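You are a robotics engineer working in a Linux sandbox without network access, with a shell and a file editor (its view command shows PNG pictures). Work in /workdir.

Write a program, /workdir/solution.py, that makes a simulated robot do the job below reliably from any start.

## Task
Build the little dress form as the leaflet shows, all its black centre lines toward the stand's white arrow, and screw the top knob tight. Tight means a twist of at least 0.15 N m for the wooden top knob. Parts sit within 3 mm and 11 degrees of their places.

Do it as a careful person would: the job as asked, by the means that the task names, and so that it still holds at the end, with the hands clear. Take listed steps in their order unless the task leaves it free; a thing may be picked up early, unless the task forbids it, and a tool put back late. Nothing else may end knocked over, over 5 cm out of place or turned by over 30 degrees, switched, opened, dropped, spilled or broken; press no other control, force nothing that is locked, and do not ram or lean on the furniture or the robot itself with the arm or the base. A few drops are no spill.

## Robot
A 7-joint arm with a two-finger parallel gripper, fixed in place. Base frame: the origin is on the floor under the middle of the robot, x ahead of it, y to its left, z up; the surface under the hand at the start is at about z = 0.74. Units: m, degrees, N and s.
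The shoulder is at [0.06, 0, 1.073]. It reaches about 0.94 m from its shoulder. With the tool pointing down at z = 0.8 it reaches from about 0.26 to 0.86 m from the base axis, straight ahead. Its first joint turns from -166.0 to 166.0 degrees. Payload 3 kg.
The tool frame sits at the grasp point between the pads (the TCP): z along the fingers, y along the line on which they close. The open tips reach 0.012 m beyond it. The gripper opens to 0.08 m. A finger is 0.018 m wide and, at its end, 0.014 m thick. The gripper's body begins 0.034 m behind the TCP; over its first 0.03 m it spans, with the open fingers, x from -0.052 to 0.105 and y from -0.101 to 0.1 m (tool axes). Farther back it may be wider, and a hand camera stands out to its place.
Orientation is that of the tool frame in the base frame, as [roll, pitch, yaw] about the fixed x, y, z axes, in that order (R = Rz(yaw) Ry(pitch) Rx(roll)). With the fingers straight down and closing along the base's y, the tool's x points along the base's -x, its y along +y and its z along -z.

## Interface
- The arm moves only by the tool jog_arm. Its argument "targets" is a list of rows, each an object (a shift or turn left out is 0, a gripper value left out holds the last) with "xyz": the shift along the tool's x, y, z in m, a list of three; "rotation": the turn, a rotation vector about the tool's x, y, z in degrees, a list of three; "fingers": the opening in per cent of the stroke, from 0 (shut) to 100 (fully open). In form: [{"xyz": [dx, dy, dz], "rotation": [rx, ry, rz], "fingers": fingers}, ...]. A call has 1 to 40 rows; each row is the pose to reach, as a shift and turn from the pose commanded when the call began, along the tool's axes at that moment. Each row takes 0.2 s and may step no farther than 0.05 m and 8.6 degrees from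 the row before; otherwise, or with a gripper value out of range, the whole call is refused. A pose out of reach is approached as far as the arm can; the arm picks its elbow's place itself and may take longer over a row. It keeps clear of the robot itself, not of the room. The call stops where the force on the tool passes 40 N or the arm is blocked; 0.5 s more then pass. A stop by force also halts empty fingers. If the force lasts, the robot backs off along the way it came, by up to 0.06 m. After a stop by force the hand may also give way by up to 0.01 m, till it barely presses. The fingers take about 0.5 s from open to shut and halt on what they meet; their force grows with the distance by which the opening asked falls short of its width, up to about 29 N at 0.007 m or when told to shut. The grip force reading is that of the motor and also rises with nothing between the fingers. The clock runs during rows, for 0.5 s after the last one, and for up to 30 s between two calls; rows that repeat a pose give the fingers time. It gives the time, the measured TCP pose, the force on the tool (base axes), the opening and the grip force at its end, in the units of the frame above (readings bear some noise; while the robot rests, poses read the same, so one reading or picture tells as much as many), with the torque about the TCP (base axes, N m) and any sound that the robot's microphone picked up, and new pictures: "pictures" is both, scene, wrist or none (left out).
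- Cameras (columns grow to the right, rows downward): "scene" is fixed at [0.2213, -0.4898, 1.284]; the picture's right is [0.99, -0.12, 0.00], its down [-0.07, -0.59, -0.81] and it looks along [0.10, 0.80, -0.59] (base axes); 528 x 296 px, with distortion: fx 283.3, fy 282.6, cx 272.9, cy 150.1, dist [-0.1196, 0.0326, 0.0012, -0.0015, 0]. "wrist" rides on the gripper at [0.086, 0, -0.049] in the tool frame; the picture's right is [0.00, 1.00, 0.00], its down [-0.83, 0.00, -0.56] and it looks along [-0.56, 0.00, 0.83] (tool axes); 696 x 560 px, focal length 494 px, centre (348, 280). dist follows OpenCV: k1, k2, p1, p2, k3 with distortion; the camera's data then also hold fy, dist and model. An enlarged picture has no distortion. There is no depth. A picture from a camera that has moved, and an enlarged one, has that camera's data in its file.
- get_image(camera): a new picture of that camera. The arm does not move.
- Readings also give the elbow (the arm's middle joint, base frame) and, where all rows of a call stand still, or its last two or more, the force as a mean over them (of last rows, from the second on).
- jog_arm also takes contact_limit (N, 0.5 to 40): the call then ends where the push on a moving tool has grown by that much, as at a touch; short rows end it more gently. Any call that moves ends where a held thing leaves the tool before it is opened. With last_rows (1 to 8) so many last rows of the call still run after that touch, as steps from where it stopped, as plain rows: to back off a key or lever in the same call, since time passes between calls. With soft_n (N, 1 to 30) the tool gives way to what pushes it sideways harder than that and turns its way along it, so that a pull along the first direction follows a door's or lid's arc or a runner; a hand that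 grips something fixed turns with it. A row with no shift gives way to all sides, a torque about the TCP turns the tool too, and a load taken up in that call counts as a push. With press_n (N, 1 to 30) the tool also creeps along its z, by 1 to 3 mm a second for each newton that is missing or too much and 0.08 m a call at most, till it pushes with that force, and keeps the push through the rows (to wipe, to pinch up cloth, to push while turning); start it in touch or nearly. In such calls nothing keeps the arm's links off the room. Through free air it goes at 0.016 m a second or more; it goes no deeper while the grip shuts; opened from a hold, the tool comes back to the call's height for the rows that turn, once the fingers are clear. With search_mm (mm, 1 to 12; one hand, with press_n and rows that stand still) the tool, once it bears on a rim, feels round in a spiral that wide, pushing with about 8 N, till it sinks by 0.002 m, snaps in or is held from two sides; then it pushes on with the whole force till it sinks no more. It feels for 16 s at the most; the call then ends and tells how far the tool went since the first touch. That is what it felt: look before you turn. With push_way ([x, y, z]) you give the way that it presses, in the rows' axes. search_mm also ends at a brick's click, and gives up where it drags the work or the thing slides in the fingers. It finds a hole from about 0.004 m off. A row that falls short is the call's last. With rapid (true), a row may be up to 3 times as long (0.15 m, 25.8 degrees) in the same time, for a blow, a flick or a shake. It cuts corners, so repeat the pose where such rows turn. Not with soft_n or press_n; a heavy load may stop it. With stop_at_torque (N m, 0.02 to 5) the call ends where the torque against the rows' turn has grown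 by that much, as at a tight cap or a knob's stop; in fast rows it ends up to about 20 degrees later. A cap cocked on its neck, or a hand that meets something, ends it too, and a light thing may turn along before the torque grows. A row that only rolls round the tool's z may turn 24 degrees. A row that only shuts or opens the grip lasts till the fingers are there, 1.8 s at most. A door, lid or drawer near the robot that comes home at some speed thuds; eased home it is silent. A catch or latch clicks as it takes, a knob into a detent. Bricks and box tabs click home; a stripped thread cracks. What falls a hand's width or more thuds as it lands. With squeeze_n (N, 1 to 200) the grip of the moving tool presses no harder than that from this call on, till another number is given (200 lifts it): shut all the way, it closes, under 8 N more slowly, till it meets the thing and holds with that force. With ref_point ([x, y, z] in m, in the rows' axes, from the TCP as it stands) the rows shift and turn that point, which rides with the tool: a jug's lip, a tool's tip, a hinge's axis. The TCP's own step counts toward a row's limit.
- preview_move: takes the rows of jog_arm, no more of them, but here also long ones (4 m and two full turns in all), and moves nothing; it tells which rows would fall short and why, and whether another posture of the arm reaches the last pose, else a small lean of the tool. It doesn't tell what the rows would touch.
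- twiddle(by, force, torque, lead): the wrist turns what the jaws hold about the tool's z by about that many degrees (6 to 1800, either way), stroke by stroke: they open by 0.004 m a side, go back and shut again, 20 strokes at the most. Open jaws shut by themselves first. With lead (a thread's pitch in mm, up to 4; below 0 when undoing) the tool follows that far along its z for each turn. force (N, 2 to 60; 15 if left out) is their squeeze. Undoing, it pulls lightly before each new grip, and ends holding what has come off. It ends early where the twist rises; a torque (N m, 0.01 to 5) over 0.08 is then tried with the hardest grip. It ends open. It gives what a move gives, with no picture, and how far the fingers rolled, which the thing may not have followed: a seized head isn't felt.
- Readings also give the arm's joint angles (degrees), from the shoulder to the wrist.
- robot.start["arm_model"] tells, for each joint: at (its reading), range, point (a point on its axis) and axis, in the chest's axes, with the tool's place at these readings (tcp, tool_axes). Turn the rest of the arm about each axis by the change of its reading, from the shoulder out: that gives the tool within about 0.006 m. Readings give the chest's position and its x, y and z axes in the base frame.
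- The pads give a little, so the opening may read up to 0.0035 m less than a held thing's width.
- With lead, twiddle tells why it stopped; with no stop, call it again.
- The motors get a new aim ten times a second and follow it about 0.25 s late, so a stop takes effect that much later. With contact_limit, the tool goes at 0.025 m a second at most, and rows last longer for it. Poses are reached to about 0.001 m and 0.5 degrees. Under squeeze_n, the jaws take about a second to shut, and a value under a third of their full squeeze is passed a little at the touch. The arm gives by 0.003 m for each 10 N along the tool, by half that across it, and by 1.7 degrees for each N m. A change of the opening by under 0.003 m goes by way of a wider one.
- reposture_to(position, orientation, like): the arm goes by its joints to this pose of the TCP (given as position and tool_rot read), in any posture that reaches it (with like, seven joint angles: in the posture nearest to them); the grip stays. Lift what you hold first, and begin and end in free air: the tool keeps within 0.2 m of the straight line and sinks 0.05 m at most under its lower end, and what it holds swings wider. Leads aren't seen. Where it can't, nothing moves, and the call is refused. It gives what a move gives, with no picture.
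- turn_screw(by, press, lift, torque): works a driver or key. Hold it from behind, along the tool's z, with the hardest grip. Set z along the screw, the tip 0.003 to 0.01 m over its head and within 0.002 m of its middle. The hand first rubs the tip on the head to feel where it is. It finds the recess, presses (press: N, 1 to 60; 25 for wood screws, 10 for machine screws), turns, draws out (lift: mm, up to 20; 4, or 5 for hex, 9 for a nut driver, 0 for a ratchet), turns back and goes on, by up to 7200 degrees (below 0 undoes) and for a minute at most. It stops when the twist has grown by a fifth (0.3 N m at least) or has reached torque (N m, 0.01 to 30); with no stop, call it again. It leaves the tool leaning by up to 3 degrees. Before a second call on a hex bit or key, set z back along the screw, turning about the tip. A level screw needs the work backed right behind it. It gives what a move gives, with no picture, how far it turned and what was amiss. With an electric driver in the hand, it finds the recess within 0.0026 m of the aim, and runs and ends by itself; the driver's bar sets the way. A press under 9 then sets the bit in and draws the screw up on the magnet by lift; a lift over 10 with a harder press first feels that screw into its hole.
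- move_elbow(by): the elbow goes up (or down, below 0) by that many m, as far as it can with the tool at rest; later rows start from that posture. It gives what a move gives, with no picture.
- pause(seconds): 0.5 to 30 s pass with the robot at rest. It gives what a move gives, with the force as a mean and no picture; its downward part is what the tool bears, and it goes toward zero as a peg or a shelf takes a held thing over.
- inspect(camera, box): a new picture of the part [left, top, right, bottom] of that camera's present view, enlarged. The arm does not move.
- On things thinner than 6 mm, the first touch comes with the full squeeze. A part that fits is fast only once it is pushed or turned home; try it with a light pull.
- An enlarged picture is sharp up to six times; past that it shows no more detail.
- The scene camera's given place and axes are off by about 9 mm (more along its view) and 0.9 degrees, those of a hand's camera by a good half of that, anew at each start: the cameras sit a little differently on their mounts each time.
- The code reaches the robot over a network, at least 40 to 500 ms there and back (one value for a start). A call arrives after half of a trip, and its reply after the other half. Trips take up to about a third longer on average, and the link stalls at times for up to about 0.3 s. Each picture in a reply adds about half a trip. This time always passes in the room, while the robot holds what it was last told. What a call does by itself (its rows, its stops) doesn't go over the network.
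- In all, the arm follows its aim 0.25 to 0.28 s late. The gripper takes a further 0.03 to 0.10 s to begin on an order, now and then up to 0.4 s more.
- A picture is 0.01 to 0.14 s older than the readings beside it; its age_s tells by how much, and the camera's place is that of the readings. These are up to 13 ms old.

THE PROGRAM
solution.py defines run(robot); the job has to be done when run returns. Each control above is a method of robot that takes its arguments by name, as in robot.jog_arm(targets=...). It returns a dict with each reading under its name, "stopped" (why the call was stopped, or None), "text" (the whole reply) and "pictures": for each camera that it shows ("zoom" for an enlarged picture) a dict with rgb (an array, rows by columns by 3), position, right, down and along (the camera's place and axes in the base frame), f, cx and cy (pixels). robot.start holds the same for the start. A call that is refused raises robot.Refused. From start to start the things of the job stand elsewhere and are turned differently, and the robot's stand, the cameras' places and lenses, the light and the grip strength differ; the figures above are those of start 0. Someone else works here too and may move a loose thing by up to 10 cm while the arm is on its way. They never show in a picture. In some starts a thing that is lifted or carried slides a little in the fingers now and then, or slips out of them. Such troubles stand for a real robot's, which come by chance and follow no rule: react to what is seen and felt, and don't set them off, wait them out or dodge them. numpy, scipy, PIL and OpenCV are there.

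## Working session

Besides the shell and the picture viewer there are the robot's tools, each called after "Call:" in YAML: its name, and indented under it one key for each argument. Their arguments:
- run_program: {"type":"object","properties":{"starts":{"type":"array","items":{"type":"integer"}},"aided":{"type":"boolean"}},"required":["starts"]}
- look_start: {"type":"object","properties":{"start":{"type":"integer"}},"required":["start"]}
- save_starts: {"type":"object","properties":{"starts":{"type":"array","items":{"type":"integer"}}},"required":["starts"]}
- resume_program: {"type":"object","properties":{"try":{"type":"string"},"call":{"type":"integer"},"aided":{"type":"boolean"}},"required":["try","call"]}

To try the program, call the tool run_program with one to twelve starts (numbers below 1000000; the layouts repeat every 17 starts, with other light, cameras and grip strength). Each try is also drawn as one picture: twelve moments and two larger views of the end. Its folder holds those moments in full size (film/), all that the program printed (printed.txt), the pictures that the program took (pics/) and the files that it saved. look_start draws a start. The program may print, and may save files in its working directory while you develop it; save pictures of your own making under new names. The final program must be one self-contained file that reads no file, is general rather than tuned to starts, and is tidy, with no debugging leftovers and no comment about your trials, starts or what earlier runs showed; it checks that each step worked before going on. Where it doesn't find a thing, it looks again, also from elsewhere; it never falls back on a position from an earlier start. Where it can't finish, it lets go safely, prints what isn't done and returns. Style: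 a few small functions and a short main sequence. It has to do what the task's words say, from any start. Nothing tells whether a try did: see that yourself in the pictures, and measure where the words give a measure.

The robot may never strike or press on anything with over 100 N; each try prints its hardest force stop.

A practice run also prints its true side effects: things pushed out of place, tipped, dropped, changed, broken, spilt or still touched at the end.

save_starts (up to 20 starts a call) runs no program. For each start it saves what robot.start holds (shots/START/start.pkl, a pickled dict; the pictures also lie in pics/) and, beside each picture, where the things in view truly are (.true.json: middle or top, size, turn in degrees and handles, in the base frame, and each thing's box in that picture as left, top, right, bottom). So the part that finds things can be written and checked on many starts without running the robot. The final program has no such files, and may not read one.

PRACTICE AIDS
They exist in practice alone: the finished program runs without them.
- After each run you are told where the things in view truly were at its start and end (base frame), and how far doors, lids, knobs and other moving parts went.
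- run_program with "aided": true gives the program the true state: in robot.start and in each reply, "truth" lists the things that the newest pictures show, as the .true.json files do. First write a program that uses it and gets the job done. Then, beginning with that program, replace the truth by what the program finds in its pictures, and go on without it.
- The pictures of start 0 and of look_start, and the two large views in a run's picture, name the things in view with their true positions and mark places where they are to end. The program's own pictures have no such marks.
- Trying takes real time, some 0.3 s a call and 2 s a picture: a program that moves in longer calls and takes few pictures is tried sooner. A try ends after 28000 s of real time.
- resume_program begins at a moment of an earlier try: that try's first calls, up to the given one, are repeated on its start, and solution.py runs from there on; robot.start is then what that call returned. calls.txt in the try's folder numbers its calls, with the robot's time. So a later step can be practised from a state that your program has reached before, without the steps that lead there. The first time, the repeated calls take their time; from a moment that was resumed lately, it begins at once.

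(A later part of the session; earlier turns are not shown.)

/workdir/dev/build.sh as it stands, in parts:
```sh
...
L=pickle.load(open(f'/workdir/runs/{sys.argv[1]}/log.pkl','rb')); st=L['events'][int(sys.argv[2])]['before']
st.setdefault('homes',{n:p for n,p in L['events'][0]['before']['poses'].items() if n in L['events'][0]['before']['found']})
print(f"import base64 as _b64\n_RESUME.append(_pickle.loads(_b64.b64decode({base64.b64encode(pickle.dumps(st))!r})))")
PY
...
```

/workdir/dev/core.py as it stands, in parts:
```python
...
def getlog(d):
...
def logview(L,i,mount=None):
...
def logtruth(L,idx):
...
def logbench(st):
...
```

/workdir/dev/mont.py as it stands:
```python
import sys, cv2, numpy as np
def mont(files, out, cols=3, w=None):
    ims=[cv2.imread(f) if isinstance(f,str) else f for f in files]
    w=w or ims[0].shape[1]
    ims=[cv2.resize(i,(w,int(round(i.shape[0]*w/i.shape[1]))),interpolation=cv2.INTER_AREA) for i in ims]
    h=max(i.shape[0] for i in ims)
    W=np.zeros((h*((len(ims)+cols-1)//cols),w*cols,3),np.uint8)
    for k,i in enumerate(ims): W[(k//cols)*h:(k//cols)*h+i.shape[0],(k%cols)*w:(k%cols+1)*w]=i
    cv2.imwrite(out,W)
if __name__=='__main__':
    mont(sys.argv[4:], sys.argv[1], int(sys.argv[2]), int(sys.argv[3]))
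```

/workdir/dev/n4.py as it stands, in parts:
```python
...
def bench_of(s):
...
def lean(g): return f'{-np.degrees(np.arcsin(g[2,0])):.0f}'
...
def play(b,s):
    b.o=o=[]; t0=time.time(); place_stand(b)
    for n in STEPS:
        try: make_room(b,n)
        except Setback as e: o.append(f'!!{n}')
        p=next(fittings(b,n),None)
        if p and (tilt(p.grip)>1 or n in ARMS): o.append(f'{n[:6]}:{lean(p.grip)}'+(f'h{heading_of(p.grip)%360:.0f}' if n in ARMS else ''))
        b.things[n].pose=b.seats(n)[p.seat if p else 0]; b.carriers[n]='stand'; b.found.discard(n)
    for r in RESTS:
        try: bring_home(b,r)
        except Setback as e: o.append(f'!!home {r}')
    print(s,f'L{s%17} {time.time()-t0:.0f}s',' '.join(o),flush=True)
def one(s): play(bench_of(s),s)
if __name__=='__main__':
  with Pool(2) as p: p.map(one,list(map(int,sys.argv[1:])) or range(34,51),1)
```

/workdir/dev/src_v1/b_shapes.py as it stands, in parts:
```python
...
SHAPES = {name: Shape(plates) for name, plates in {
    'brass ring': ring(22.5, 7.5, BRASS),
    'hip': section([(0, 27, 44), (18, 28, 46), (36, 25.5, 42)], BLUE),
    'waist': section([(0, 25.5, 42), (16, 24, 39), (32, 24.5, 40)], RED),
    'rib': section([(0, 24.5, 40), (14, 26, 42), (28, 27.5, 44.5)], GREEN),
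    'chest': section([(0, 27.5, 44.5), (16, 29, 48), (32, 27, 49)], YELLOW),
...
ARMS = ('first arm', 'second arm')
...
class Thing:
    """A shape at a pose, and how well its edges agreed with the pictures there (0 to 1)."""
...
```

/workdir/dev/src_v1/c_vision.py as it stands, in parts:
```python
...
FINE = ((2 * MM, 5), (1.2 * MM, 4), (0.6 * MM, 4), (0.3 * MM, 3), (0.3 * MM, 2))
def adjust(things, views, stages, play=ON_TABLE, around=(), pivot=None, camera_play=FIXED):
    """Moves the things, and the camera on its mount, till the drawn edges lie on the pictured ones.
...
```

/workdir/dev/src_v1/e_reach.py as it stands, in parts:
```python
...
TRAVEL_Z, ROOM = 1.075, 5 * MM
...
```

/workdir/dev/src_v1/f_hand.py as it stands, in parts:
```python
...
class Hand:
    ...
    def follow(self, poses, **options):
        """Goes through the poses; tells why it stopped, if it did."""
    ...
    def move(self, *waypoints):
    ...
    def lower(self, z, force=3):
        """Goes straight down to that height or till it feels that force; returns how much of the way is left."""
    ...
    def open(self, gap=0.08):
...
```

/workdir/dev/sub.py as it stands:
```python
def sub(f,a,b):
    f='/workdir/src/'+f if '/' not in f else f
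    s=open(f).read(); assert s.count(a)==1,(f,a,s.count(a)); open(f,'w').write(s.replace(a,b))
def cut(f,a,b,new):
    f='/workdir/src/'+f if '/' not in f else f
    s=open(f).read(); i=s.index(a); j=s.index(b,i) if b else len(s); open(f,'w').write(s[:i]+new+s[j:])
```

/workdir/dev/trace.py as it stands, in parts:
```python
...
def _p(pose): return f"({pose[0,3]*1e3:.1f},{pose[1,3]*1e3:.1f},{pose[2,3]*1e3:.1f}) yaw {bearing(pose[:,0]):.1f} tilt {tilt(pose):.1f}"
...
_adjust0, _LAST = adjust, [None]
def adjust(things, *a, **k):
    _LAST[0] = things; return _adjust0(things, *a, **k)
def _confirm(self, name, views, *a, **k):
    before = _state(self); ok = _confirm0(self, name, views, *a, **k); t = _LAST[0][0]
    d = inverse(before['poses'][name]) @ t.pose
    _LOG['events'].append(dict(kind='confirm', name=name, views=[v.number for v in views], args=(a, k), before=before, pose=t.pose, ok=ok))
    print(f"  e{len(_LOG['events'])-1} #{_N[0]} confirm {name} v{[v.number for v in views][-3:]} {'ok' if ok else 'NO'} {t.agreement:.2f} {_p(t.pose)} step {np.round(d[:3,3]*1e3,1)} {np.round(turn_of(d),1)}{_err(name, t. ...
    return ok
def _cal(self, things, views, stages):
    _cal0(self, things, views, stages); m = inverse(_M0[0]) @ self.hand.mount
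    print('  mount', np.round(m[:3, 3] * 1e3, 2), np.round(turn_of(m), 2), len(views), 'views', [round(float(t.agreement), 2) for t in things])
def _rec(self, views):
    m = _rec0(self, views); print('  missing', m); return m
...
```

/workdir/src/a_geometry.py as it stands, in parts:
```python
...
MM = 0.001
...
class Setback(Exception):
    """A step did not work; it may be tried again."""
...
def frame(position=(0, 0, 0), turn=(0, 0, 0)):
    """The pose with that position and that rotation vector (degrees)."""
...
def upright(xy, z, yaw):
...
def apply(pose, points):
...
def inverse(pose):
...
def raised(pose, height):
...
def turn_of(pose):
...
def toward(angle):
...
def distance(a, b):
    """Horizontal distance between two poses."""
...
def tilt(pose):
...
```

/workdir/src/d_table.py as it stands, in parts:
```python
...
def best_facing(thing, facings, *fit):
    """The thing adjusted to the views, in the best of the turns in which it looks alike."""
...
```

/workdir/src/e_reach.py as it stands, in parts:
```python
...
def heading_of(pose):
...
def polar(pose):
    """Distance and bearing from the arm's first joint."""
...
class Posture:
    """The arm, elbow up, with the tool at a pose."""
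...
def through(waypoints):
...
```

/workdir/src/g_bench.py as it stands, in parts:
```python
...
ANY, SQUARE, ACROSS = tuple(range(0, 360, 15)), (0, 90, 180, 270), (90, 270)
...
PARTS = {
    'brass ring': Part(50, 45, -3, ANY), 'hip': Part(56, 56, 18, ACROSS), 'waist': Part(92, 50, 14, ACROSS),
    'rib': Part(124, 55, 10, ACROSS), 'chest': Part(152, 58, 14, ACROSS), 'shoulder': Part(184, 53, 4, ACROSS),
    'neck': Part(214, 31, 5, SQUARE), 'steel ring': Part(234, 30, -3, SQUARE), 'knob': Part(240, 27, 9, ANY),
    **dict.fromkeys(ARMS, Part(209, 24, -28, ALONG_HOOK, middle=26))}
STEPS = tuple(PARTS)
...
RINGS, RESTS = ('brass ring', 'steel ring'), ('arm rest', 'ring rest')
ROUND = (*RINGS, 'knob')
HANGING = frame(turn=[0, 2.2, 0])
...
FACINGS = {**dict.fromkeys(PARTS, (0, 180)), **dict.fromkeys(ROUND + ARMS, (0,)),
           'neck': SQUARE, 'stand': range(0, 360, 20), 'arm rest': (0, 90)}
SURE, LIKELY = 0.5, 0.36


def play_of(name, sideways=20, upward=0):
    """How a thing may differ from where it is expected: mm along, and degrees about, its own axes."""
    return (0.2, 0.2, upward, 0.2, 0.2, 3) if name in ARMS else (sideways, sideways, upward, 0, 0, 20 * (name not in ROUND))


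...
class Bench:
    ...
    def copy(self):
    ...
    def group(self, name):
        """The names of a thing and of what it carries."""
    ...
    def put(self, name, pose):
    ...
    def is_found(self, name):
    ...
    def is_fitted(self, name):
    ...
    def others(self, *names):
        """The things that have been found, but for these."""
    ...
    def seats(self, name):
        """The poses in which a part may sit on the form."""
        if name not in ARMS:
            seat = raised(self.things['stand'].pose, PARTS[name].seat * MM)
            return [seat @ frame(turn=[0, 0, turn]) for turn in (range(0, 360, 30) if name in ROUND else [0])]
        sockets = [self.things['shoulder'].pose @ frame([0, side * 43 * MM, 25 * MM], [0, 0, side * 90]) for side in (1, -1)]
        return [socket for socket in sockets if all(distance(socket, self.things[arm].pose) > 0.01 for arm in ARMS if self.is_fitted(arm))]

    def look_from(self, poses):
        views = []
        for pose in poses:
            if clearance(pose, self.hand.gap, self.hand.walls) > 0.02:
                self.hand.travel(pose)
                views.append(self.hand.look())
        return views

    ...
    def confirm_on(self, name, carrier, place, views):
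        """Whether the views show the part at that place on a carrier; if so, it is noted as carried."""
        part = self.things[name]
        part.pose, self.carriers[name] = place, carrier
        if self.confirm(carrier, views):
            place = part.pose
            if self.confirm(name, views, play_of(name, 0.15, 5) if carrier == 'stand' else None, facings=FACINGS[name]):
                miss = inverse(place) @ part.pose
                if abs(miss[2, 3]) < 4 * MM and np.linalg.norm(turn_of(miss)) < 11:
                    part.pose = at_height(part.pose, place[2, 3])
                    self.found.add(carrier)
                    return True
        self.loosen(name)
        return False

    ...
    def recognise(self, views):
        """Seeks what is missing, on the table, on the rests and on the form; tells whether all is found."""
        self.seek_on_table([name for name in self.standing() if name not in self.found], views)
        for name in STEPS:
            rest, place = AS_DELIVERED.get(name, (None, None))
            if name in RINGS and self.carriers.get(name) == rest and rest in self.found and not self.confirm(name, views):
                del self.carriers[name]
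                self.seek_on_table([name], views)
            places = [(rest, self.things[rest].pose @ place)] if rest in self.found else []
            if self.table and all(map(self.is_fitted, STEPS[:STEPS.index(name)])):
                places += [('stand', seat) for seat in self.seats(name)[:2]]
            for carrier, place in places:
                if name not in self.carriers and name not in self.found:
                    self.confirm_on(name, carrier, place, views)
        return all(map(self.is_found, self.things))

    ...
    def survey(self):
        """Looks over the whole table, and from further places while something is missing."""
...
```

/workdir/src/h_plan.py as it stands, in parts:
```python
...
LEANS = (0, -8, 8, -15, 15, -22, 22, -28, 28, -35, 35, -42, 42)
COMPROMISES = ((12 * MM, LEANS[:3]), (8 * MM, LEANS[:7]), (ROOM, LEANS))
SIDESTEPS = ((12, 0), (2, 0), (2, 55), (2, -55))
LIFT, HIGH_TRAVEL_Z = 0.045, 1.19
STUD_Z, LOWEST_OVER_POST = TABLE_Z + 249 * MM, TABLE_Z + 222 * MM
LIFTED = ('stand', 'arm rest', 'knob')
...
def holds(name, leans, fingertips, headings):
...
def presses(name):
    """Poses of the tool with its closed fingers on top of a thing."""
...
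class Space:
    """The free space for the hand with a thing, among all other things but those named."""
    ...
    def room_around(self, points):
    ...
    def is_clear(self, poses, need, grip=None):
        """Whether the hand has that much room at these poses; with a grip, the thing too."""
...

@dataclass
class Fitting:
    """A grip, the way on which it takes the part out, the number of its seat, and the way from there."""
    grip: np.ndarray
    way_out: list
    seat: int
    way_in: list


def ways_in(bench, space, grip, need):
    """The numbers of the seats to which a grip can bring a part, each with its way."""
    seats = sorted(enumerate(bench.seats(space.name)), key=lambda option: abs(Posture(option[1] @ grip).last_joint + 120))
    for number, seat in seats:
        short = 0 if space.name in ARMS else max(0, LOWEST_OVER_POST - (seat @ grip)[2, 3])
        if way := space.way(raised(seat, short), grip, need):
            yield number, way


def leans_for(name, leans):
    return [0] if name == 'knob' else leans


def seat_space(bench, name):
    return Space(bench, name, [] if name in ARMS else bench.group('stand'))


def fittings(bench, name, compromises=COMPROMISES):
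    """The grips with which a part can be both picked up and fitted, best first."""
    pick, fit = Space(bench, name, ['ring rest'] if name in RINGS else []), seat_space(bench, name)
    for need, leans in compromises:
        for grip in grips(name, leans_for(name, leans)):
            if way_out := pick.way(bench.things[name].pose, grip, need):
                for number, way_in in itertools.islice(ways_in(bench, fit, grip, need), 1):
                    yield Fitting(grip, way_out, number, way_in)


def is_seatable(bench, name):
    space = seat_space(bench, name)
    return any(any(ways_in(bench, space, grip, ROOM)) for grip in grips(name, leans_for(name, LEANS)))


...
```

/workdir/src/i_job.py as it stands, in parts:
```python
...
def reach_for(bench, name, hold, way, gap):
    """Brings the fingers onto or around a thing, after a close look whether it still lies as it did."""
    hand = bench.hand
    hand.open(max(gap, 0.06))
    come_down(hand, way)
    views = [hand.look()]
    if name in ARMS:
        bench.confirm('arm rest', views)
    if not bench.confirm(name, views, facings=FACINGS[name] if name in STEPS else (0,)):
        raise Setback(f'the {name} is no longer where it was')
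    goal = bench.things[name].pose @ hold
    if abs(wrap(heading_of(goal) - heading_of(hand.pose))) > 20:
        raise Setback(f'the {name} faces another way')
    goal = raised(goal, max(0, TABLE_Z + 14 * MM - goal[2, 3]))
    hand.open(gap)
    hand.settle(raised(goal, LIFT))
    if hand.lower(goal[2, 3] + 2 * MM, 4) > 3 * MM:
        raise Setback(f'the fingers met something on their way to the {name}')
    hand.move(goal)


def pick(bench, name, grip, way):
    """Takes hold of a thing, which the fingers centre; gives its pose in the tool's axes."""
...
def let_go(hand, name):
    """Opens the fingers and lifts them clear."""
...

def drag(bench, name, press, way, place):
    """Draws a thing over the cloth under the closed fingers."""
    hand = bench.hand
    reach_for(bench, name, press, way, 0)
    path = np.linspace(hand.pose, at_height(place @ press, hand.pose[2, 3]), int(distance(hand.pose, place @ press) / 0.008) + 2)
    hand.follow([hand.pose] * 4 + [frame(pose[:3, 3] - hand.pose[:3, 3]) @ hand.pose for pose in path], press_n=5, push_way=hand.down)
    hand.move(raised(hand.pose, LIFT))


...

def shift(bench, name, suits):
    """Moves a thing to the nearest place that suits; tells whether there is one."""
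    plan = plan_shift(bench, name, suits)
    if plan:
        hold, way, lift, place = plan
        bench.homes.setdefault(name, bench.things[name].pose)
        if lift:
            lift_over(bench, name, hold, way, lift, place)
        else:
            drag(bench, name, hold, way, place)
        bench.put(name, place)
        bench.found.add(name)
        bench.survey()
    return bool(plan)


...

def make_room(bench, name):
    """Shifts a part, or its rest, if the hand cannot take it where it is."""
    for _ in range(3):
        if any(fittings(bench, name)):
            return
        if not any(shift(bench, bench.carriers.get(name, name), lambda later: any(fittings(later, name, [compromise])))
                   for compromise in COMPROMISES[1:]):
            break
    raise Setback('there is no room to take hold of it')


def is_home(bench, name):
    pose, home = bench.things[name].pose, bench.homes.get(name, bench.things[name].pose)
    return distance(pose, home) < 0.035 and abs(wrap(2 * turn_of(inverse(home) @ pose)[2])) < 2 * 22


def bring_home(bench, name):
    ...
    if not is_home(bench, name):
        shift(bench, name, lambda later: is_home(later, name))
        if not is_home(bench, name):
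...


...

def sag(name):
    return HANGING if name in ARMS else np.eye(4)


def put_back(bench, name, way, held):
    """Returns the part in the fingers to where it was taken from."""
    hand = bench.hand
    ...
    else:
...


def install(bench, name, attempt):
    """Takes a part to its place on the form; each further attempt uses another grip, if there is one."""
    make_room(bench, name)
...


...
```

```bash
cd /workdir && pkill -f n4.py; cat > /tmp/e3.py <<'EOF'
exec(open('/workdir/dev/sub.py').read())
sub('h_plan.py',"(ROOM, LEANS))","(ROOM, LEANS[:9]))")
cut('h_plan.py',"@dataclass\nclass Fitting",None,'''@dataclass
class Fitting:
    """A grip, the room that it has, the number of its seat, and its ways up from there and from where the part lies."""
    grip: np.ndarray
    need: float
    seat: int
    way_in: list
    way_out: list = None


def seatings(bench, name, compromises=COMPROMISES):
    """The grips with which a part can be brought to a seat, best first."""
    space = Space(bench, name, [] if name in ARMS else bench.group('stand'))
    for need, leans in compromises:
        for grip in grips(name, [0] if name == 'knob' else leans):
            for number, seat in sorted(enumerate(bench.seats(name)), key=lambda option: abs(Posture(option[1] @ grip).last_joint + 120)):
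                short = 0 if name in ARMS else max(0, LOWEST_OVER_POST - (seat @ grip)[2, 3])
                if way := space.way(raised(seat, short), grip, need):
                    yield Fitting(grip, need, number, way)
                    break


def fittings(bench, name, options, least=ROOM):
    """Those of the seatings with which the part can also be picked up."""
    space = Space(bench, name, ['ring rest'] if name in RINGS else [])
    for option in options:
        if way := space.way(bench.things[name].pose, option.grip, max(least, option.need)):
            yield replace(option, way_out=way)


def other_places(bench, space):
    """Free places on the table for a thing, the nearest first."""
    name, pose = space.name, bench.things[space.name].pose
    for radius in (0.02, 0.04, 0.06, 0.08, 0.1, 0.13, 0.16, 0.2, 0.24, 0.28, 0.33):
        for angle, turn in itertools.product(ANY[::1 if radius > 0.07 else 2], (0, 20, -20) if name == 'arm rest' else [0]):
            place = frame(radius * toward(polar(pose)[1] + 180 + angle)) @ pose @ frame(turn=[0, 0, turn])
            points = apply(place, space.load)
            if bench.table.holds(points) and space.room_around(points) > (0.03 if name == 'stand' else 0.012):
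                yield place


@dataclass
class Shift:
    """A thing, the hold on it, the way up from there, how high it is lifted (0: dragged) and its new place."""
    name: str
    hold: np.ndarray
    way: list
    lift: float
    place: np.ndarray


def plan_shift(bench, name, suits, screen=lambda later: True):
    """The shift to the nearest place that passes the quick screening and suits; None if there is none."""
    start, space, later = bench.things[name].pose, Space(bench, name, gap=None if name in LIFTED else 0), bench.copy()
    options = ((hold, space.way(start, hold, need)) for need in (0.012, ROOM)
               for hold in (grips(name) if name in LIFTED else presses(name)))
    options = list(itertools.islice(((hold, way) for hold, way in options if way), 6))
    for place in other_places(bench, space) if options else []:
        later.put(name, place)
        shifts = (Shift(name, hold, way, lift, place) for hold, way in options
                  for lift in ((0.012, 0.028, 0.055) if name in LIFTED else [0])
                  if space.is_clear(through([raised(place @ hold, lift), raised(start @ hold, lift)]), ROOM, hold)
                  and space.way(place, hold, ROOM))
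        if screen(later) and (shift := next(shifts, None)) and suits(later):
            return shift
    return None


def plan_room(bench, name):
    """The shift of a part, or of its rest, after which it can be taken with room to spare; None if there is none."""
    options = list(seatings(bench, name, COMPROMISES[-1:]))
    for chosen in ([option for option in options if tilt(option.grip) < 16], options):
        if chosen and (shift := plan_shift(bench, bench.carriers.get(name, name),
                                           lambda later: any(fittings(later, name, chosen, 8 * MM)))):
            return shift
    return None


def has_elbow_room(bench, farthest):
    """Whether the stand is well within reach, and the hand can turn round above it."""
    stand = bench.things['stand']
    return 0.33 < polar(stand.pose)[0] < farthest and np.linalg.norm((bench.hand.walls - stand.place)[:, :2], axis=1).min() > 0.125


def leaves_room(bench, least, excused):
    """Whether the growing form leaves the hand room to fit all parts, but for a number that are excused."""
    later, stages = bench.copy(), []
    for name in itertools.filterfalse(bench.is_fitted, STEPS):
        if bench.is_found(name):
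            stages.append((distance(bench.things[name].pose, bench.things['stand'].pose), name, later.copy()))
        later.things[name].pose, later.carriers[name] = later.seats(name)[0], 'stand'
    stuck = (name for _, name, stage in sorted(stages)
             if not any(fittings(stage, name, seatings(stage, name, COMPROMISES[-1:]), least)) and not plan_room(stage, name))
    return len(list(itertools.islice(stuck, excused + 1))) <= excused
''')
cut('i_job.py',"def drag(","def is_home",'''def drag(bench, shift):
    """Draws a thing over the cloth under the closed fingers."""
    hand, goal = bench.hand, shift.place @ shift.hold
    reach_for(bench, shift.name, shift.hold, shift.way, 0)
    way = (goal[:3, 3] - hand.pose[:3, 3]) * [1, 1, 0]
    shares = [0] * 3 + list(np.linspace(0, 1, int(np.linalg.norm(way) / 0.008) + 2))
    hand.follow([frame(share * way) @ hand.pose for share in shares], press_n=5, push_way=hand.down)
    hand.move(raised(hand.pose, LIFT))


def lift_over(bench, shift):
    """Lifts a thing a little and sets it down at another place."""
    hand = bench.hand
    pick(bench, shift.name, shift.hold, shift.way)
    start = hand.pose
    hand.move(raised(start, shift.lift), raised(shift.place @ shift.hold, shift.lift))
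    hand.lower(start[2, 3] - 2 * MM, 4)
    let_go(hand, shift.name)


def carry_out(bench, shift):
    """Shifts a thing as planned, and looks where everything is then."""
    if shift is None:
        raise Setback('there is no room to take hold of it')
    bench.homes.setdefault(shift.name, bench.things[shift.name].pose)
    (lift_over if shift.lift else drag)(bench, shift)
    bench.put(shift.name, shift.place)
    bench.found.add(shift.name)
    bench.survey()


def place_stand(bench):
    """Moves the stand by its post, if it is too far off or in the way of a part."""
    for excused in range(0 if bench.is_fitted('shoulder') else 3):
        if has_elbow_room(bench, 0.765) and leaves_room(bench, ROOM, excused):
            return
        if shift := plan_shift(bench, 'stand', lambda later: leaves_room(later, 8 * MM, excused),
                               lambda later: has_elbow_room(later, 0.73)):
            return carry_out(bench, shift)


def choose_fitting(bench, name, attempt):
    """How to take and fit a part, shifted first if need be; each further attempt gets another grip, if there is one."""
    for _ in range(3):
        if options := list(itertools.islice(fittings(bench, name, seatings(bench, name)), attempt + 1)):
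            return options[-1]
        carry_out(bench, plan_room(bench, name))
    raise Setback('there is still no room to take hold of it')


''')
sub('i_job.py',"shift(bench, name, lambda later: is_home(later, name))","carry_out(bench, plan_shift(bench, name, lambda later: is_home(later, name)))")
sub('i_job.py',"""    make_room(bench, name)
    *_, fitting = itertools.islice(fittings(bench, name), attempt + 1)
""","""    fitting = choose_fitting(bench, name, attempt)
""")
sub('i_job.py','"""Takes a part to its place on the form; each further attempt uses another grip, if there is one."""','"""Takes a part to its place on the form."""')
cut('/workdir/dev/n4.py',"def shift(","    for r in RESTS",'''def carry_out(b,sh):
    if not sh: raise Setback('no')
    p=b.things[sh.name].pose; b.homes.setdefault(sh.name,p)
    b.o.append(f'[{sh.name} {distance(p,sh.place)*1e3:.0f}mm turn {turn_of(inverse(p)@sh.place)[2]:.0f} lean {lean(sh.hold)} lift {sh.lift} @{time.time()-b.t0:.0f}s]'); b.put(sh.name,sh.place)
def play(b,s):
    b.o=o=[]; b.t0=t0=time.time(); place_stand(b)
    for n in STEPS:
        try: p=choose_fitting(b,n,0)
        except Setback as e: o.append(f'!!{n}'); p=None
        if p and (tilt(p.grip)>1 or n in ARMS or p.need<.01): o.append(f'{n[:6]}:{lean(p.grip)}'+(f'h{heading_of(p.grip)%360:.0f}' if n in ARMS else '')+f'/{p.need*1e3:.0f}')
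        b.things[n].pose=b.seats(n)[p.seat if p else 0]; b.carriers[n]='stand'; b.found.discard(n)
''')
EOF
python3 /tmp/e3.py;  time timeout 400 python3 dev/n4.py; pkill -f n4.py
```

```text
34 L0 10s [stand 60mm turn 0 lean 0 lift 0.012 @9s] should:-28/5 first :8h180/8 second:8h180/8
36 L2 1s [stand 80mm turn 0 lean 8 lift 0.012 @0s] first :8h180/8 !!second arm
37 L3 3s [shoulder 20mm turn 0 lean 0 lift 0 @2s] should:-8/12 first :8h180/8 second:8h180/8
38 L4 1s first :8h180/8 second:8h180/8
35 L1 37s [stand 80mm turn 0 lean 0 lift 0.012 @24s] brass :-15/8 waist:28/5 [chest 60mm turn 0 lean -15 lift 0 @28s] first :8h180/8 [arm rest 100mm turn -20 lean -22 lift 0.012 @34s] second:15h165/8 [arm rest 80mm turn 20 lean -8 lift 0.012 @37s]
40 L6 4s [arm rest 20mm turn -20 lean 0 lift 0.012 @4s] first :15h195/8 second:8h180/8
41 L7 3s brass :-8/12 waist:-8/12 steel :-15/8 first :8h180/8 [arm rest 20mm turn 0 lean 0 lift 0.012 @3s] second:8h195/5
42 L8 9s [stand 330mm turn 0 lean 15 lift 0.028 @5s] waist:8/12 [ring rest 40mm turn 0 lean -15 lift 0 @7s] steel :-8/8 first :8h180/8 [arm rest 20mm turn -0 lean 0 lift 0.012 @8s] second:8h165/5 [ring rest 20mm turn 0 lean -15 lift 0 @9s]
43 L9 5s chest:22/5 [shoulder 40mm turn 0 lean 0 lift 0 @3s] should:-8/8 first :8h180/8 [arm rest 20mm turn -20 lean 0 lift 0.012 @5s] second:8h180/8
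44 L10 10s [knob 20mm turn -0 lean -35 lift 0.012 @6s] [arm rest 60mm turn -0 lean -42 lift 0.012 @9s] first :15h195/8 second:8h180/8 [arm rest 40mm turn -20 lean 8 lift 0.012 @10s]
45 L11 1s waist:-8/12 first :8h180/8 second:8h180/8
46 L12 2s should:0/8 first :15h152/5 second:8h180/8
47 L13 1s first :15h165/8 second:8h195/5
48 L14 2s [waist 20mm turn 0 lean 0 lift 0 @1s] waist:-8/12 first :8h180/8 second:15h165/8
49 L15 2s [shoulder 20mm turn -0 lean 0 lift 0 @2s] should:-8/8 first :8h180/8 second:8h180/8
50 L16 1s rib:-8/12 first :8h180/8 second:15h208/5
39 L5 113s [stand 40mm turn -0 lean 0 lift 0.012 @107s] waist:8/12 [shoulder 20mm turn 0 lean 0 lift 0 @108s] should:8/12 [knob 20mm turn 0 lean -8 lift 0.012 @109s] first :8h180/8 [arm rest 60mm turn -20 lean -15 lift 0.012 @112s] second:8h165/5 [arm rest 40mm turn -0 lean 0 lift 0.012 @113s]
real	2m8.902s
user	3m25.251s
sys	0m0.149s
```

```bash
cd /workdir && cat > /tmp/e4.py <<'EOF'
exec(open('/workdir/dev/sub.py').read())
cut('g_bench.py',"        if name not in ARMS:\n            seat = ","    def look_from",'''        if name in ARMS:
            return [self.things['shoulder'].pose @ frame(turn=[0, 0, 90 + 180 * ARMS.index(name)]) @ frame([43 * MM, 0, 25 * MM])]
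        seat = raised(self.things['stand'].pose, PARTS[name].seat * MM)
        return [seat @ frame(turn=[0, 0, turn]) for turn in (range(0, 360, 30) if name in ROUND else [0])]

''')
sub('g_bench.py',"places += [('stand', seat) for seat in self.seats(name)[:2]]","places.append(('stand', self.seats(name)[0] @ sag(name)))")
cut('i_job.py',"def sag(name)","def put_back","")
sub('g_bench.py',"def play_of(",'''def sag(name):
    return HANGING if name in ARMS else np.eye(4)


def play_of(''')
sub('/workdir/dev/n4.py',"def one(s): play(bench_of(s),s)","""def one(s):
    b=bench_of(s%100)
    if s>100:
        a,c=(b.things[n] for n in ARMS); a.pose,c.pose=c.pose,a.pose
    play(b,s%100)""")
EOF
python3 /tmp/e4.py;  time timeout 550 python3 dev/n4.py 34 36 35 135 136 134 40 140 41 141 42 142 43 143 44 144 46 146 47 147 48 148 50 150 ; pkill -f n4.py
```

```text
36 L2 3s [stand 130mm turn 0 lean 8 lift 0.012 @3s] first :8h180/8 second:8h180/8
34 L0 11s [stand 60mm turn 0 lean 0 lift 0.012 @10s] should:-28/5 first :8h180/8 second:8h180/8
35 L1 35s [stand 80mm turn 0 lean 0 lift 0.012 @23s] brass :-15/8 waist:28/5 [chest 60mm turn 0 lean -15 lift 0 @27s] first :8h180/8 [arm rest 100mm turn -20 lean -22 lift 0.012 @33s] second:15h165/8 [arm rest 80mm turn 20 lean -8 lift 0.012 @35s]
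36 L2 4s [stand 130mm turn 0 lean 8 lift 0.012 @4s] first :8h180/8 second:8h180/8
35 L1 36s [stand 80mm turn 0 lean 0 lift 0.012 @24s] brass :-15/8 waist:28/5 [chest 60mm turn 0 lean -15 lift 0 @28s] [arm rest 100mm turn -20 lean -22 lift 0.012 @33s] first :15h165/8 second:8h180/8 [arm rest 80mm turn 20 lean -8 lift 0.012 @36s]
40 L6 3s [arm rest 20mm turn -20 lean 0 lift 0.012 @3s] first :15h195/8 second:8h180/8
40 L6 2s first :8h180/8 [arm rest 20mm turn -0 lean 0 lift 0.012 @2s] second:8h180/8
34 L0 10s [stand 60mm turn 0 lean 0 lift 0.012 @10s] should:-28/5 first :8h180/8 second:8h180/8
41 L7 2s brass :-8/12 waist:-8/12 steel :-15/8 [arm rest 20mm turn 0 lean 0 lift 0.012 @2s] first :8h195/5 second:8h180/8
41 L7 4s brass :-8/12 waist:-8/12 steel :-15/8 first :8h195/5 [arm rest 20mm turn 0 lean 0 lift 0.012 @4s] second:8h180/8
42 L8 9s [stand 330mm turn 0 lean 15 lift 0.028 @5s] waist:8/12 [ring rest 40mm turn 0 lean -15 lift 0 @7s] steel :-8/8 [arm rest 20mm turn -0 lean 0 lift 0.012 @8s] first :8h165/5 second:8h180/8 [ring rest 20mm turn 0 lean -15 lift 0 @9s]
42 L8 10s [stand 330mm turn 0 lean 15 lift 0.028 @5s] waist:8/12 [ring rest 40mm turn 0 lean -15 lift 0 @7s] steel :-8/8 first :15h165/8 [arm rest 20mm turn -0 lean 0 lift 0.012 @9s] second:8h165/5 [ring rest 20mm turn 0 lean -15 lift 0 @10s]
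43 L9 4s chest:22/5 [shoulder 40mm turn 0 lean 0 lift 0 @3s] should:-8/8 [arm rest 20mm turn -20 lean 0 lift 0.012 @4s] first :8h180/8 second:8h180/8
43 L9 5s chest:22/5 [shoulder 40mm turn 0 lean 0 lift 0 @3s] should:-8/8 first :8h180/8 [arm rest 20mm turn -20 lean 0 lift 0.012 @5s] second:8h180/8
44 L10 9s [knob 20mm turn -0 lean -35 lift 0.012 @5s] [arm rest 60mm turn -0 lean -42 lift 0.012 @7s] first :15h195/8 second:8h180/8 [arm rest 40mm turn -20 lean 8 lift 0.012 @9s]
44 L10 9s [knob 20mm turn -0 lean -35 lift 0.012 @6s] first :15h165/8 [arm rest 60mm turn -0 lean -42 lift 0.012 @8s] second:8h195/5 [arm rest 40mm turn -20 lean 8 lift 0.012 @9s]
46 L12 1s should:0/8 first :15h152/5 second:8h180/8
47 L13 1s first :15h165/8 second:8h195/5
46 L12 1s should:0/8 first :8h180/8 second:15h152/5
48 L14 2s [waist 20mm turn 0 lean 0 lift 0 @1s] waist:-8/12 first :-22h28/5 second:8h180/8
47 L13 2s first :8h180/8 [arm rest 20mm turn -20 lean 0 lift 0.012 @2s] second:8h195/5
50 L16 1s rib:-8/12 first :8h180/8 second:15h208/5
48 L14 2s [waist 20mm turn 0 lean 0 lift 0 @1s] waist:-8/12 first :15h165/8 second:8h180/8
50 L16 1s rib:-8/12 first :8h180/8 second:-22h332/5
real	1m25.887s
user	2m48.827s
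sys	0m0.212s
```

```bash
cd /workdir && sed -i 's/0.24, 0.28, 0.33):/0.24, 0.28, 0.33, 0.39, 0.46):/' src/h_plan.py && cat > dev/v5.py <<'EOF'
exec(open('dev/core.py').read())
def one(d):
    L=getlog(d); o=[]; o2=[]
    for k,e in enumerate(L['events']):
        if e['kind']!='confirm' or len(e['views'])!=1 or e['name'] not in ('hip','waist','rib','chest','shoulder','neck'): continue
        v=logview(L,e['views'][0]); b=logbench(e['before']); n=e['name']; z=b.things[n].pose[2,3]
        seated=b.carriers.get(n)=='stand'
        if not seated and (z>.75 or v.tool[2,3]>.9): continue
        T=logtruth(L,e['views']); 
        if n not in T: continue
        ev=[]
        for f in FACINGS[n]:
            t=Thing(SHAPES[n],upright(b.things[n].place,z,T[n]['yaw']-90+f)); ev.append((adjust([t],[v],FINE,play_of(n,.15,5) if seated else play_of(n),b.others(n))[1],t.agreement))
        w=max(ev[1:]); (o2 if seated else o).append(f'{n[:3]} {ev[0][0]-w[0]:.0f}({ev[0][1]:.2f}/{w[1]:.2f})')
    print(d[-2:],'pick',' '.join(o),'\n   seat',' '.join(o2),flush=True)
with Pool(2) as p: p.map(one,sorted(glob.glob('/workdir/runs/023_*'))+['020_start51','020_start55'],1)
EOF
python3 dev/v5.py
```

```text
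54 pick hip 140(0.76/0.69) wai -3(0.06/0.06) wai 119(0.67/0.60) rib 156(0.72/0.63) che 119(0.68/0.62) sho 91(0.65/0.57) sho 17(0.62/0.61) nec 117(0.77/0.59) 
   seat hip 46(0.75/0.68) wai 55(0.75/0.65) rib 67(0.73/0.62) che 86(0.71/0.60) sho 32(0.66/0.62) nec 62(0.71/0.58)
57 pick hip 133(0.69/0.62) wai 136(0.73/0.65) rib 146(0.73/0.65) rib 145(0.73/0.64) che 130(0.71/0.65) che 145(0.70/0.63) sho 31(0.61/0.59) nec 106(0.69/0.53) 
   seat rib 66(0.82/0.70) che 75(0.80/0.70) sho 16(0.69/0.67) nec 58(0.76/0.64)
60 pick hip 106(0.70/0.65) wai 142(0.73/0.65) rib 161(0.73/0.64) 
   seat hip 43(0.77/0.71) wai 51(0.73/0.63) rib 63(0.77/0.67)
58 pick hip 113(0.68/0.62) wai 139(0.75/0.67) rib 156(0.71/0.62) che 136(0.65/0.57) sho 33(0.65/0.63) nec 58(0.77/0.69) 
   seat hip 40(0.78/0.71) wai 57(0.68/0.57) rib 73(0.82/0.70) che 87(0.82/0.70) sho 33(0.54/0.51) nec 22(0.63/0.57)
64 pick hip 102(0.68/0.63) wai 139(0.69/0.61) rib 152(0.73/0.63) che 150(0.67/0.59) sho 41(0.61/0.58) nec 105(0.79/0.62) 
   seat hip 56(0.78/0.71) wai 65(0.76/0.63) rib 75(0.84/0.71) che 82(0.76/0.64) sho 37(0.66/0.64) nec 62(0.71/0.58)
63 pick hip 110(0.63/0.57) wai 118(0.65/0.59) rib 161(0.69/0.59) che 118(0.65/0.58) sho 27(0.62/0.61) nec 62(0.72/0.63) 
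   seat hip 50(0.74/0.67) wai 61(0.66/0.53) rib 72(0.74/0.62) che 79(0.75/0.64) sho 29(0.60/0.57) nec 38(0.60/0.52)
65 pick hip 88(0.60/0.56) wai 174(0.67/0.57) wai 118(0.63/0.56) rib 135(0.70/0.62) che 148(0.70/0.62) sho 51(0.61/0.58) nec 103(0.78/0.62) 
   seat hip 38(0.74/0.68) wai 55(0.70/0.60) rib 55(0.77/0.67) che 78(0.72/0.61) sho 30(0.57/0.54) nec 62(0.71/0.59)
51 pick hip 108(0.62/0.57) wai 140(0.64/0.56) rib 160(0.68/0.58) 
   seat hip 54(0.78/0.70) wai 56(0.68/0.57)
66 pick hip 85(0.68/0.63) wai 126(0.66/0.59) rib 134(0.73/0.66) che 112(0.71/0.65) sho 76(0.70/0.64) sho 49(0.69/0.66) nec 116(0.76/0.59) 
   seat hip 51(0.78/0.71) wai 54(0.70/0.60) rib 72(0.80/0.69) che 93(0.77/0.66) sho 29(0.59/0.56) nec 62(0.69/0.57)
55 pick hip 135(0.68/0.61) wai 134(0.71/0.63) rib 153(0.73/0.64) che 16(0.06/0.06) che 162(0.68/0.59) sho 36(0.70/0.69) sho 30(0.63/0.62) nec 63(0.78/0.70) 
   seat hip 51(0.78/0.71) wai 59(0.75/0.64) rib 70(0.84/0.73) che 88(0.85/0.73) sho 39(0.69/0.65) nec 53(0.64/0.53)
```

```bash
cd /workdir && cat > dev/v6.py <<'EOF'
exec(open('dev/core.py').read())
def trial(b,n,V):
    b=b.copy(); A=[]; a0=adjust
    def spy(t,*a,**k): r=a0(t,*a,**k); A.append(t[0]); return r
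    globals()['adjust']=spy; seat=b.seats(n)[0]@sag(n); ok=b.confirm_on(n,'stand',seat,V); globals()['adjust']=a0
    t=max(A[1:] or A,key=lambda t:t.agreement); return f"{n[:3]}{'+' if ok else '-'}{t.agreement:.2f}/{(t.pose[2,3]-seat[2,3])*1e3:.0f}"
def one(d):
    L=getlog(d); o=[]; o2=[]
    for k,e in enumerate(L['events']):
        if e['kind']!='confirm' or e['name'] not in STEPS or e['before']['carriers'].get(e['name'])!='stand': continue
        V=[logview(L,i) for i in e['views']]; b=logbench(e['before']); n=e['name']
        o.append(trial(b,n,V)+'*'*(len(V)>1))
        if n!=STEPS[-1]: o2.append(trial(b,STEPS[STEPS.index(n)+1],V)+'*'*(len(V)>1))
    print(d[-2:],'pos',' '.join(o),'\n   neg',' '.join(o2),flush=True)
with Pool(2) as p: p.map(one,sorted(glob.glob('/workdir/runs/023_*'))+['020_start51','020_start55'],1)
EOF
python3 dev/v6.py
```

```text
54 pos bra+0.78/-1 hip+0.75/-0 wai+0.75/-1 rib+0.73/-1 che+0.71/-1 sho+0.66/-1 nec+0.71/-1 ste+0.55/-0 kno+0.56/-3 fir-0.09/-8* fir-0.08/-7* fir-0.09/-4* fir-0.09/-3* fir-0.10/-6* fir-0.09/-6* 
   neg hip-0.10/-3 wai-0.77/-30 rib-0.42/-44 che-0.27/-25 sho-0.14/-5 nec-0.13/10 ste-0.19/-0 kno-0.06/6 fir-0.12/4 sec-0.09/0* sec-0.09/0* sec-0.09/-1* sec-0.11/-3* sec-0.11/0* sec-0.11/1*
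57 pos bra+0.65/-0 hip+0.74/0* wai+0.78/1* rib+0.82/-1 che+0.80/-0 sho+0.69/-0 nec+0.76/-1 ste+0.52/-0 kno+0.69/-3 fir-0.64/7 fir-0.61/7* fir-0.64/8* fir-0.64/7* fir-0.65/8* fir-0.65/8* fir-0.65/8* fir-0.65/8* 
   neg hip-0.08/-0 wai-0.77/-29* rib-0.14/2* che-0.27/-25 sho-0.16/-7 nec-0.28/-19 ste-0.31/-6 kno-0.09/6 fir-0.09/1 sec-0.18/2 sec-0.07/-7* sec-0.08/-2* sec-0.12/-2* sec-0.06/-5* sec-0.10/-1* sec-0.06/-4* sec-0.09/-1*
60 pos bra+0.70/-0 hip+0.77/-1 wai+0.73/-1 rib+0.78/-1 
   neg hip-0.07/0 wai-0.77/-31 rib-0.18/-22 che-0.44/-30
58 pos bra+0.76/-0 hip+0.78/-1 wai+0.68/-0 rib+0.82/-0 che+0.82/-0 sho+0.54/-0 nec+0.63/-1 ste+0.55/-1 kno+0.71/-4 fir-0.73/-11 fir+0.42/-1* fir+0.38/-1* fir+0.39/-1* fir+0.38/-1* fir+0.38/-1* fir+0.36/-1* fir+0.36/-1* 
   neg hip-0.33/-56 wai-0.80/-29 rib-0.23/-21 che-0.40/-31 sho-0.18/-3 nec-0.40/-20 ste-0.37/-6 kno-0.26/-21 fir-0.08/1 sec-0.05/-4 sec-0.06/-5* sec-0.10/-3* sec-0.07/-1* sec-0.09/-4* sec-0.07/-1* sec-0.10/-4* sec-0.10/-4*
64 pos bra+0.72/-2 hip-0.79/-1 wai+0.76/-1 rib+0.84/-1 che+0.76/-1 sho+0.66/-1 nec+0.71/-1 ste+0.60/-2 kno+0.58/-2 fir+0.56/2 sec+0.41/-1 sec+0.50/-0* 
   neg hip-0.10/1 wai-0.76/-28 rib-0.23/-21 che-0.33/-23 sho-0.13/-7 nec-0.15/-7 ste-0.21/-2 kno-0.07/5 fir-0.09/-1 sec-0.06/1
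63 pos bra+0.42/0 bra+0.46/-2* hip+0.74/-3 wai+0.64/-1 rib+0.74/-1 che+0.75/-1 sho+0.60/-0 nec+0.62/-0 ste+0.40/-0 ste+0.42/-1* ste+0.46/-1* kno+0.65/-3 fir-0.45/12 fir-0.51/11* fir-0.50/12* fir-0.50/12* fir-0.51/12* fir-0.51/12* fir-0.52/12* fir-0.52/12* 
   neg hip-0.31/-56 hip-0.31/-56* wai-0.75/-31 rib-0.12/-13 che-0.23/-152 sho-0.14/-14 nec-0.11/-4 ste-0.42/-6 kno-0.07/18 kno-0.09/10* kno-0.10/8* fir-0.22/-1 sec-0.48/21 sec-0.14/-1* sec-0.09/2* sec-0.11/1* sec-0.09/2* sec-0.11/1* sec-0.09/2* sec-0.10/1*
65 pos bra+0.59/-3 hip+0.74/-2 wai+0.70/-0 rib+0.77/-1 che+0.72/-1 sho+0.57/-0 nec+0.70/-0 ste+0.41/-0 ste+0.43/-1* kno+0.68/-2 fir-0.09/0 fir-0.07/-5* sec+0.38/-3 sec+0.53/1* sec+0.59/-0* sec+0.58/-0* sec+0.60/0* 
   neg hip-0.07/-1 wai-0.33/-30 rib-0.19/-22 che-0.32/-30 sho-0.14/-7 nec-0.13/-5 ste-0.24/0 kno-0.07/9 kno-0.13/6* fir-0.08/-6 sec-0.00/0 sec+0.65/1*
66 pos bra+0.82/-2 hip+0.78/-0 wai+0.70/-0 rib+0.80/-1 che+0.77/-1 sho+0.59/-1 nec+0.69/-0 ste+0.67/-2 kno-0.63/-4 kno+0.62/-3* fir-0.06/-1 fir-0.06/-6* sec+0.50/0 sec+0.46/-0* 
   neg hip-0.12/-1 wai-0.77/-28 rib-0.42/-45 che-0.24/-18 sho-0.13/-7 nec-0.12/-2 ste-0.25/-5 kno-0.07/12 fir-0.06/-1 fir-0.06/-10* sec-0.00/0 sec-0.00/0*
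51 pos bra-0.66/-4 bra+0.57/-1* hip+0.78/-2 wai+0.68/-2 rib-0.19/-13* rib-0.20/-14* rib-0.21/-13* rib-0.19/-13* rib-0.20/-14* rib-0.22/-13* rib-0.19/-13* rib-0.21/-13* rib-0.21/-13* 
   neg hip-0.34/-56 hip-0.34/-56* wai-0.82/-32 rib-0.17/-21 che-0.32/-152* che-0.35/-152* che-0.11/-3* che-0.35/-152* che-0.11/-3* che-0.11/-5* che-0.10/4* che-0.11/-4* che-0.11/-3*
55 pos bra+0.73/-1 hip+0.78/-1 wai+0.75/0 rib+0.84/-0 che+0.85/-0 sho+0.69/-1 nec+0.64/-1 ste+0.50/-1 ste+0.54/-1* kno+0.66/-3 fir-0.10/-4* fir-0.10/-4* fir-0.10/-5* fir-0.10/-5* fir-0.10/-5* fir-0.10/-5* fir-0.10/0* fir-0.10/-1* fir-0.10/-3* fir-0.10/-3* fir-0.10/-2* fir-0.10/-2* 
   neg hip-0.09/0 wai-0.69/-24 rib-0.41/-45 che-0.35/-152 sho-0.14/-14 nec-0.13/-2 ste-0.22/-6 kno-0.08/8 kno-0.08/-1* fir-0.04/-3 sec-0.06/-5* sec-0.12/-0* sec-0.12/-1* sec-0.08/-2* sec-0.11/-1* sec-0.12/-0* sec-0.07/-6* sec-0.12/-0* sec-0.12/-0* sec-0.07/-3* sec-0.12/-0* sec-0.07/-2*
```

```bash
cd /workdir && cat > /tmp/e5.py <<'EOF'
exec(open('/workdir/dev/sub.py').read())
sub('g_bench.py',"SURE, LIKELY = 0.5, 0.36","SURE, LIKELY, FAINT = 0.5, 0.36, 0.3")
sub('g_bench.py',"else None, facings=FACINGS[name]):","else None, None, FAINT, FACINGS[name]):")
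sub('g_bench.py',"abs(miss[2, 3]) < 4 * MM","abs(miss[2, 3]) < (6 if name == 'knob' else 4) * MM")
sub('/workdir/dev/trace.py',"    _LAST[0] = things; return _adjust0(things, *a, **k)","    _LAST[0] = things; return _adjust0(things, *a, **k)\n_bf0 = best_facing\ndef best_facing(*a):\n    t = _bf0(*a); _LAST[0] = [t]; return t\n_co0 = carry_out\ndef carry_out(b, s):\n    if s: print('SHIFT', s.name, _p(b.things[s.name].pose), '->', _p(s.place), 'lift', s.lift, 'lean', round(tilt(s.hold)))\n    _co0(b, s); print('SHIFTED', _p(b.things[s.name].pose))\n_cf0 = choose_fitting\ndef choose_fitting(b, n, a):\n    f = _cf0(b, n, a); print('FIT', n, 'lean', round(-np.degrees(np.arcsin(f.grip[2, 0]))), 'heading', round(heading_of(f.grip)), 'need', f.need); return f")
sub('/workdir/dev/build.sh',"st.setdefault('homes',{n:p for n,p in L['events'][0]['before']['poses'].items() if n in L['events'][0]['before']['found']})","st['homes']={}")
EOF
python3 /tmp/e5.py; dev/build.sh dev
```

```text
1467 solution.py
```

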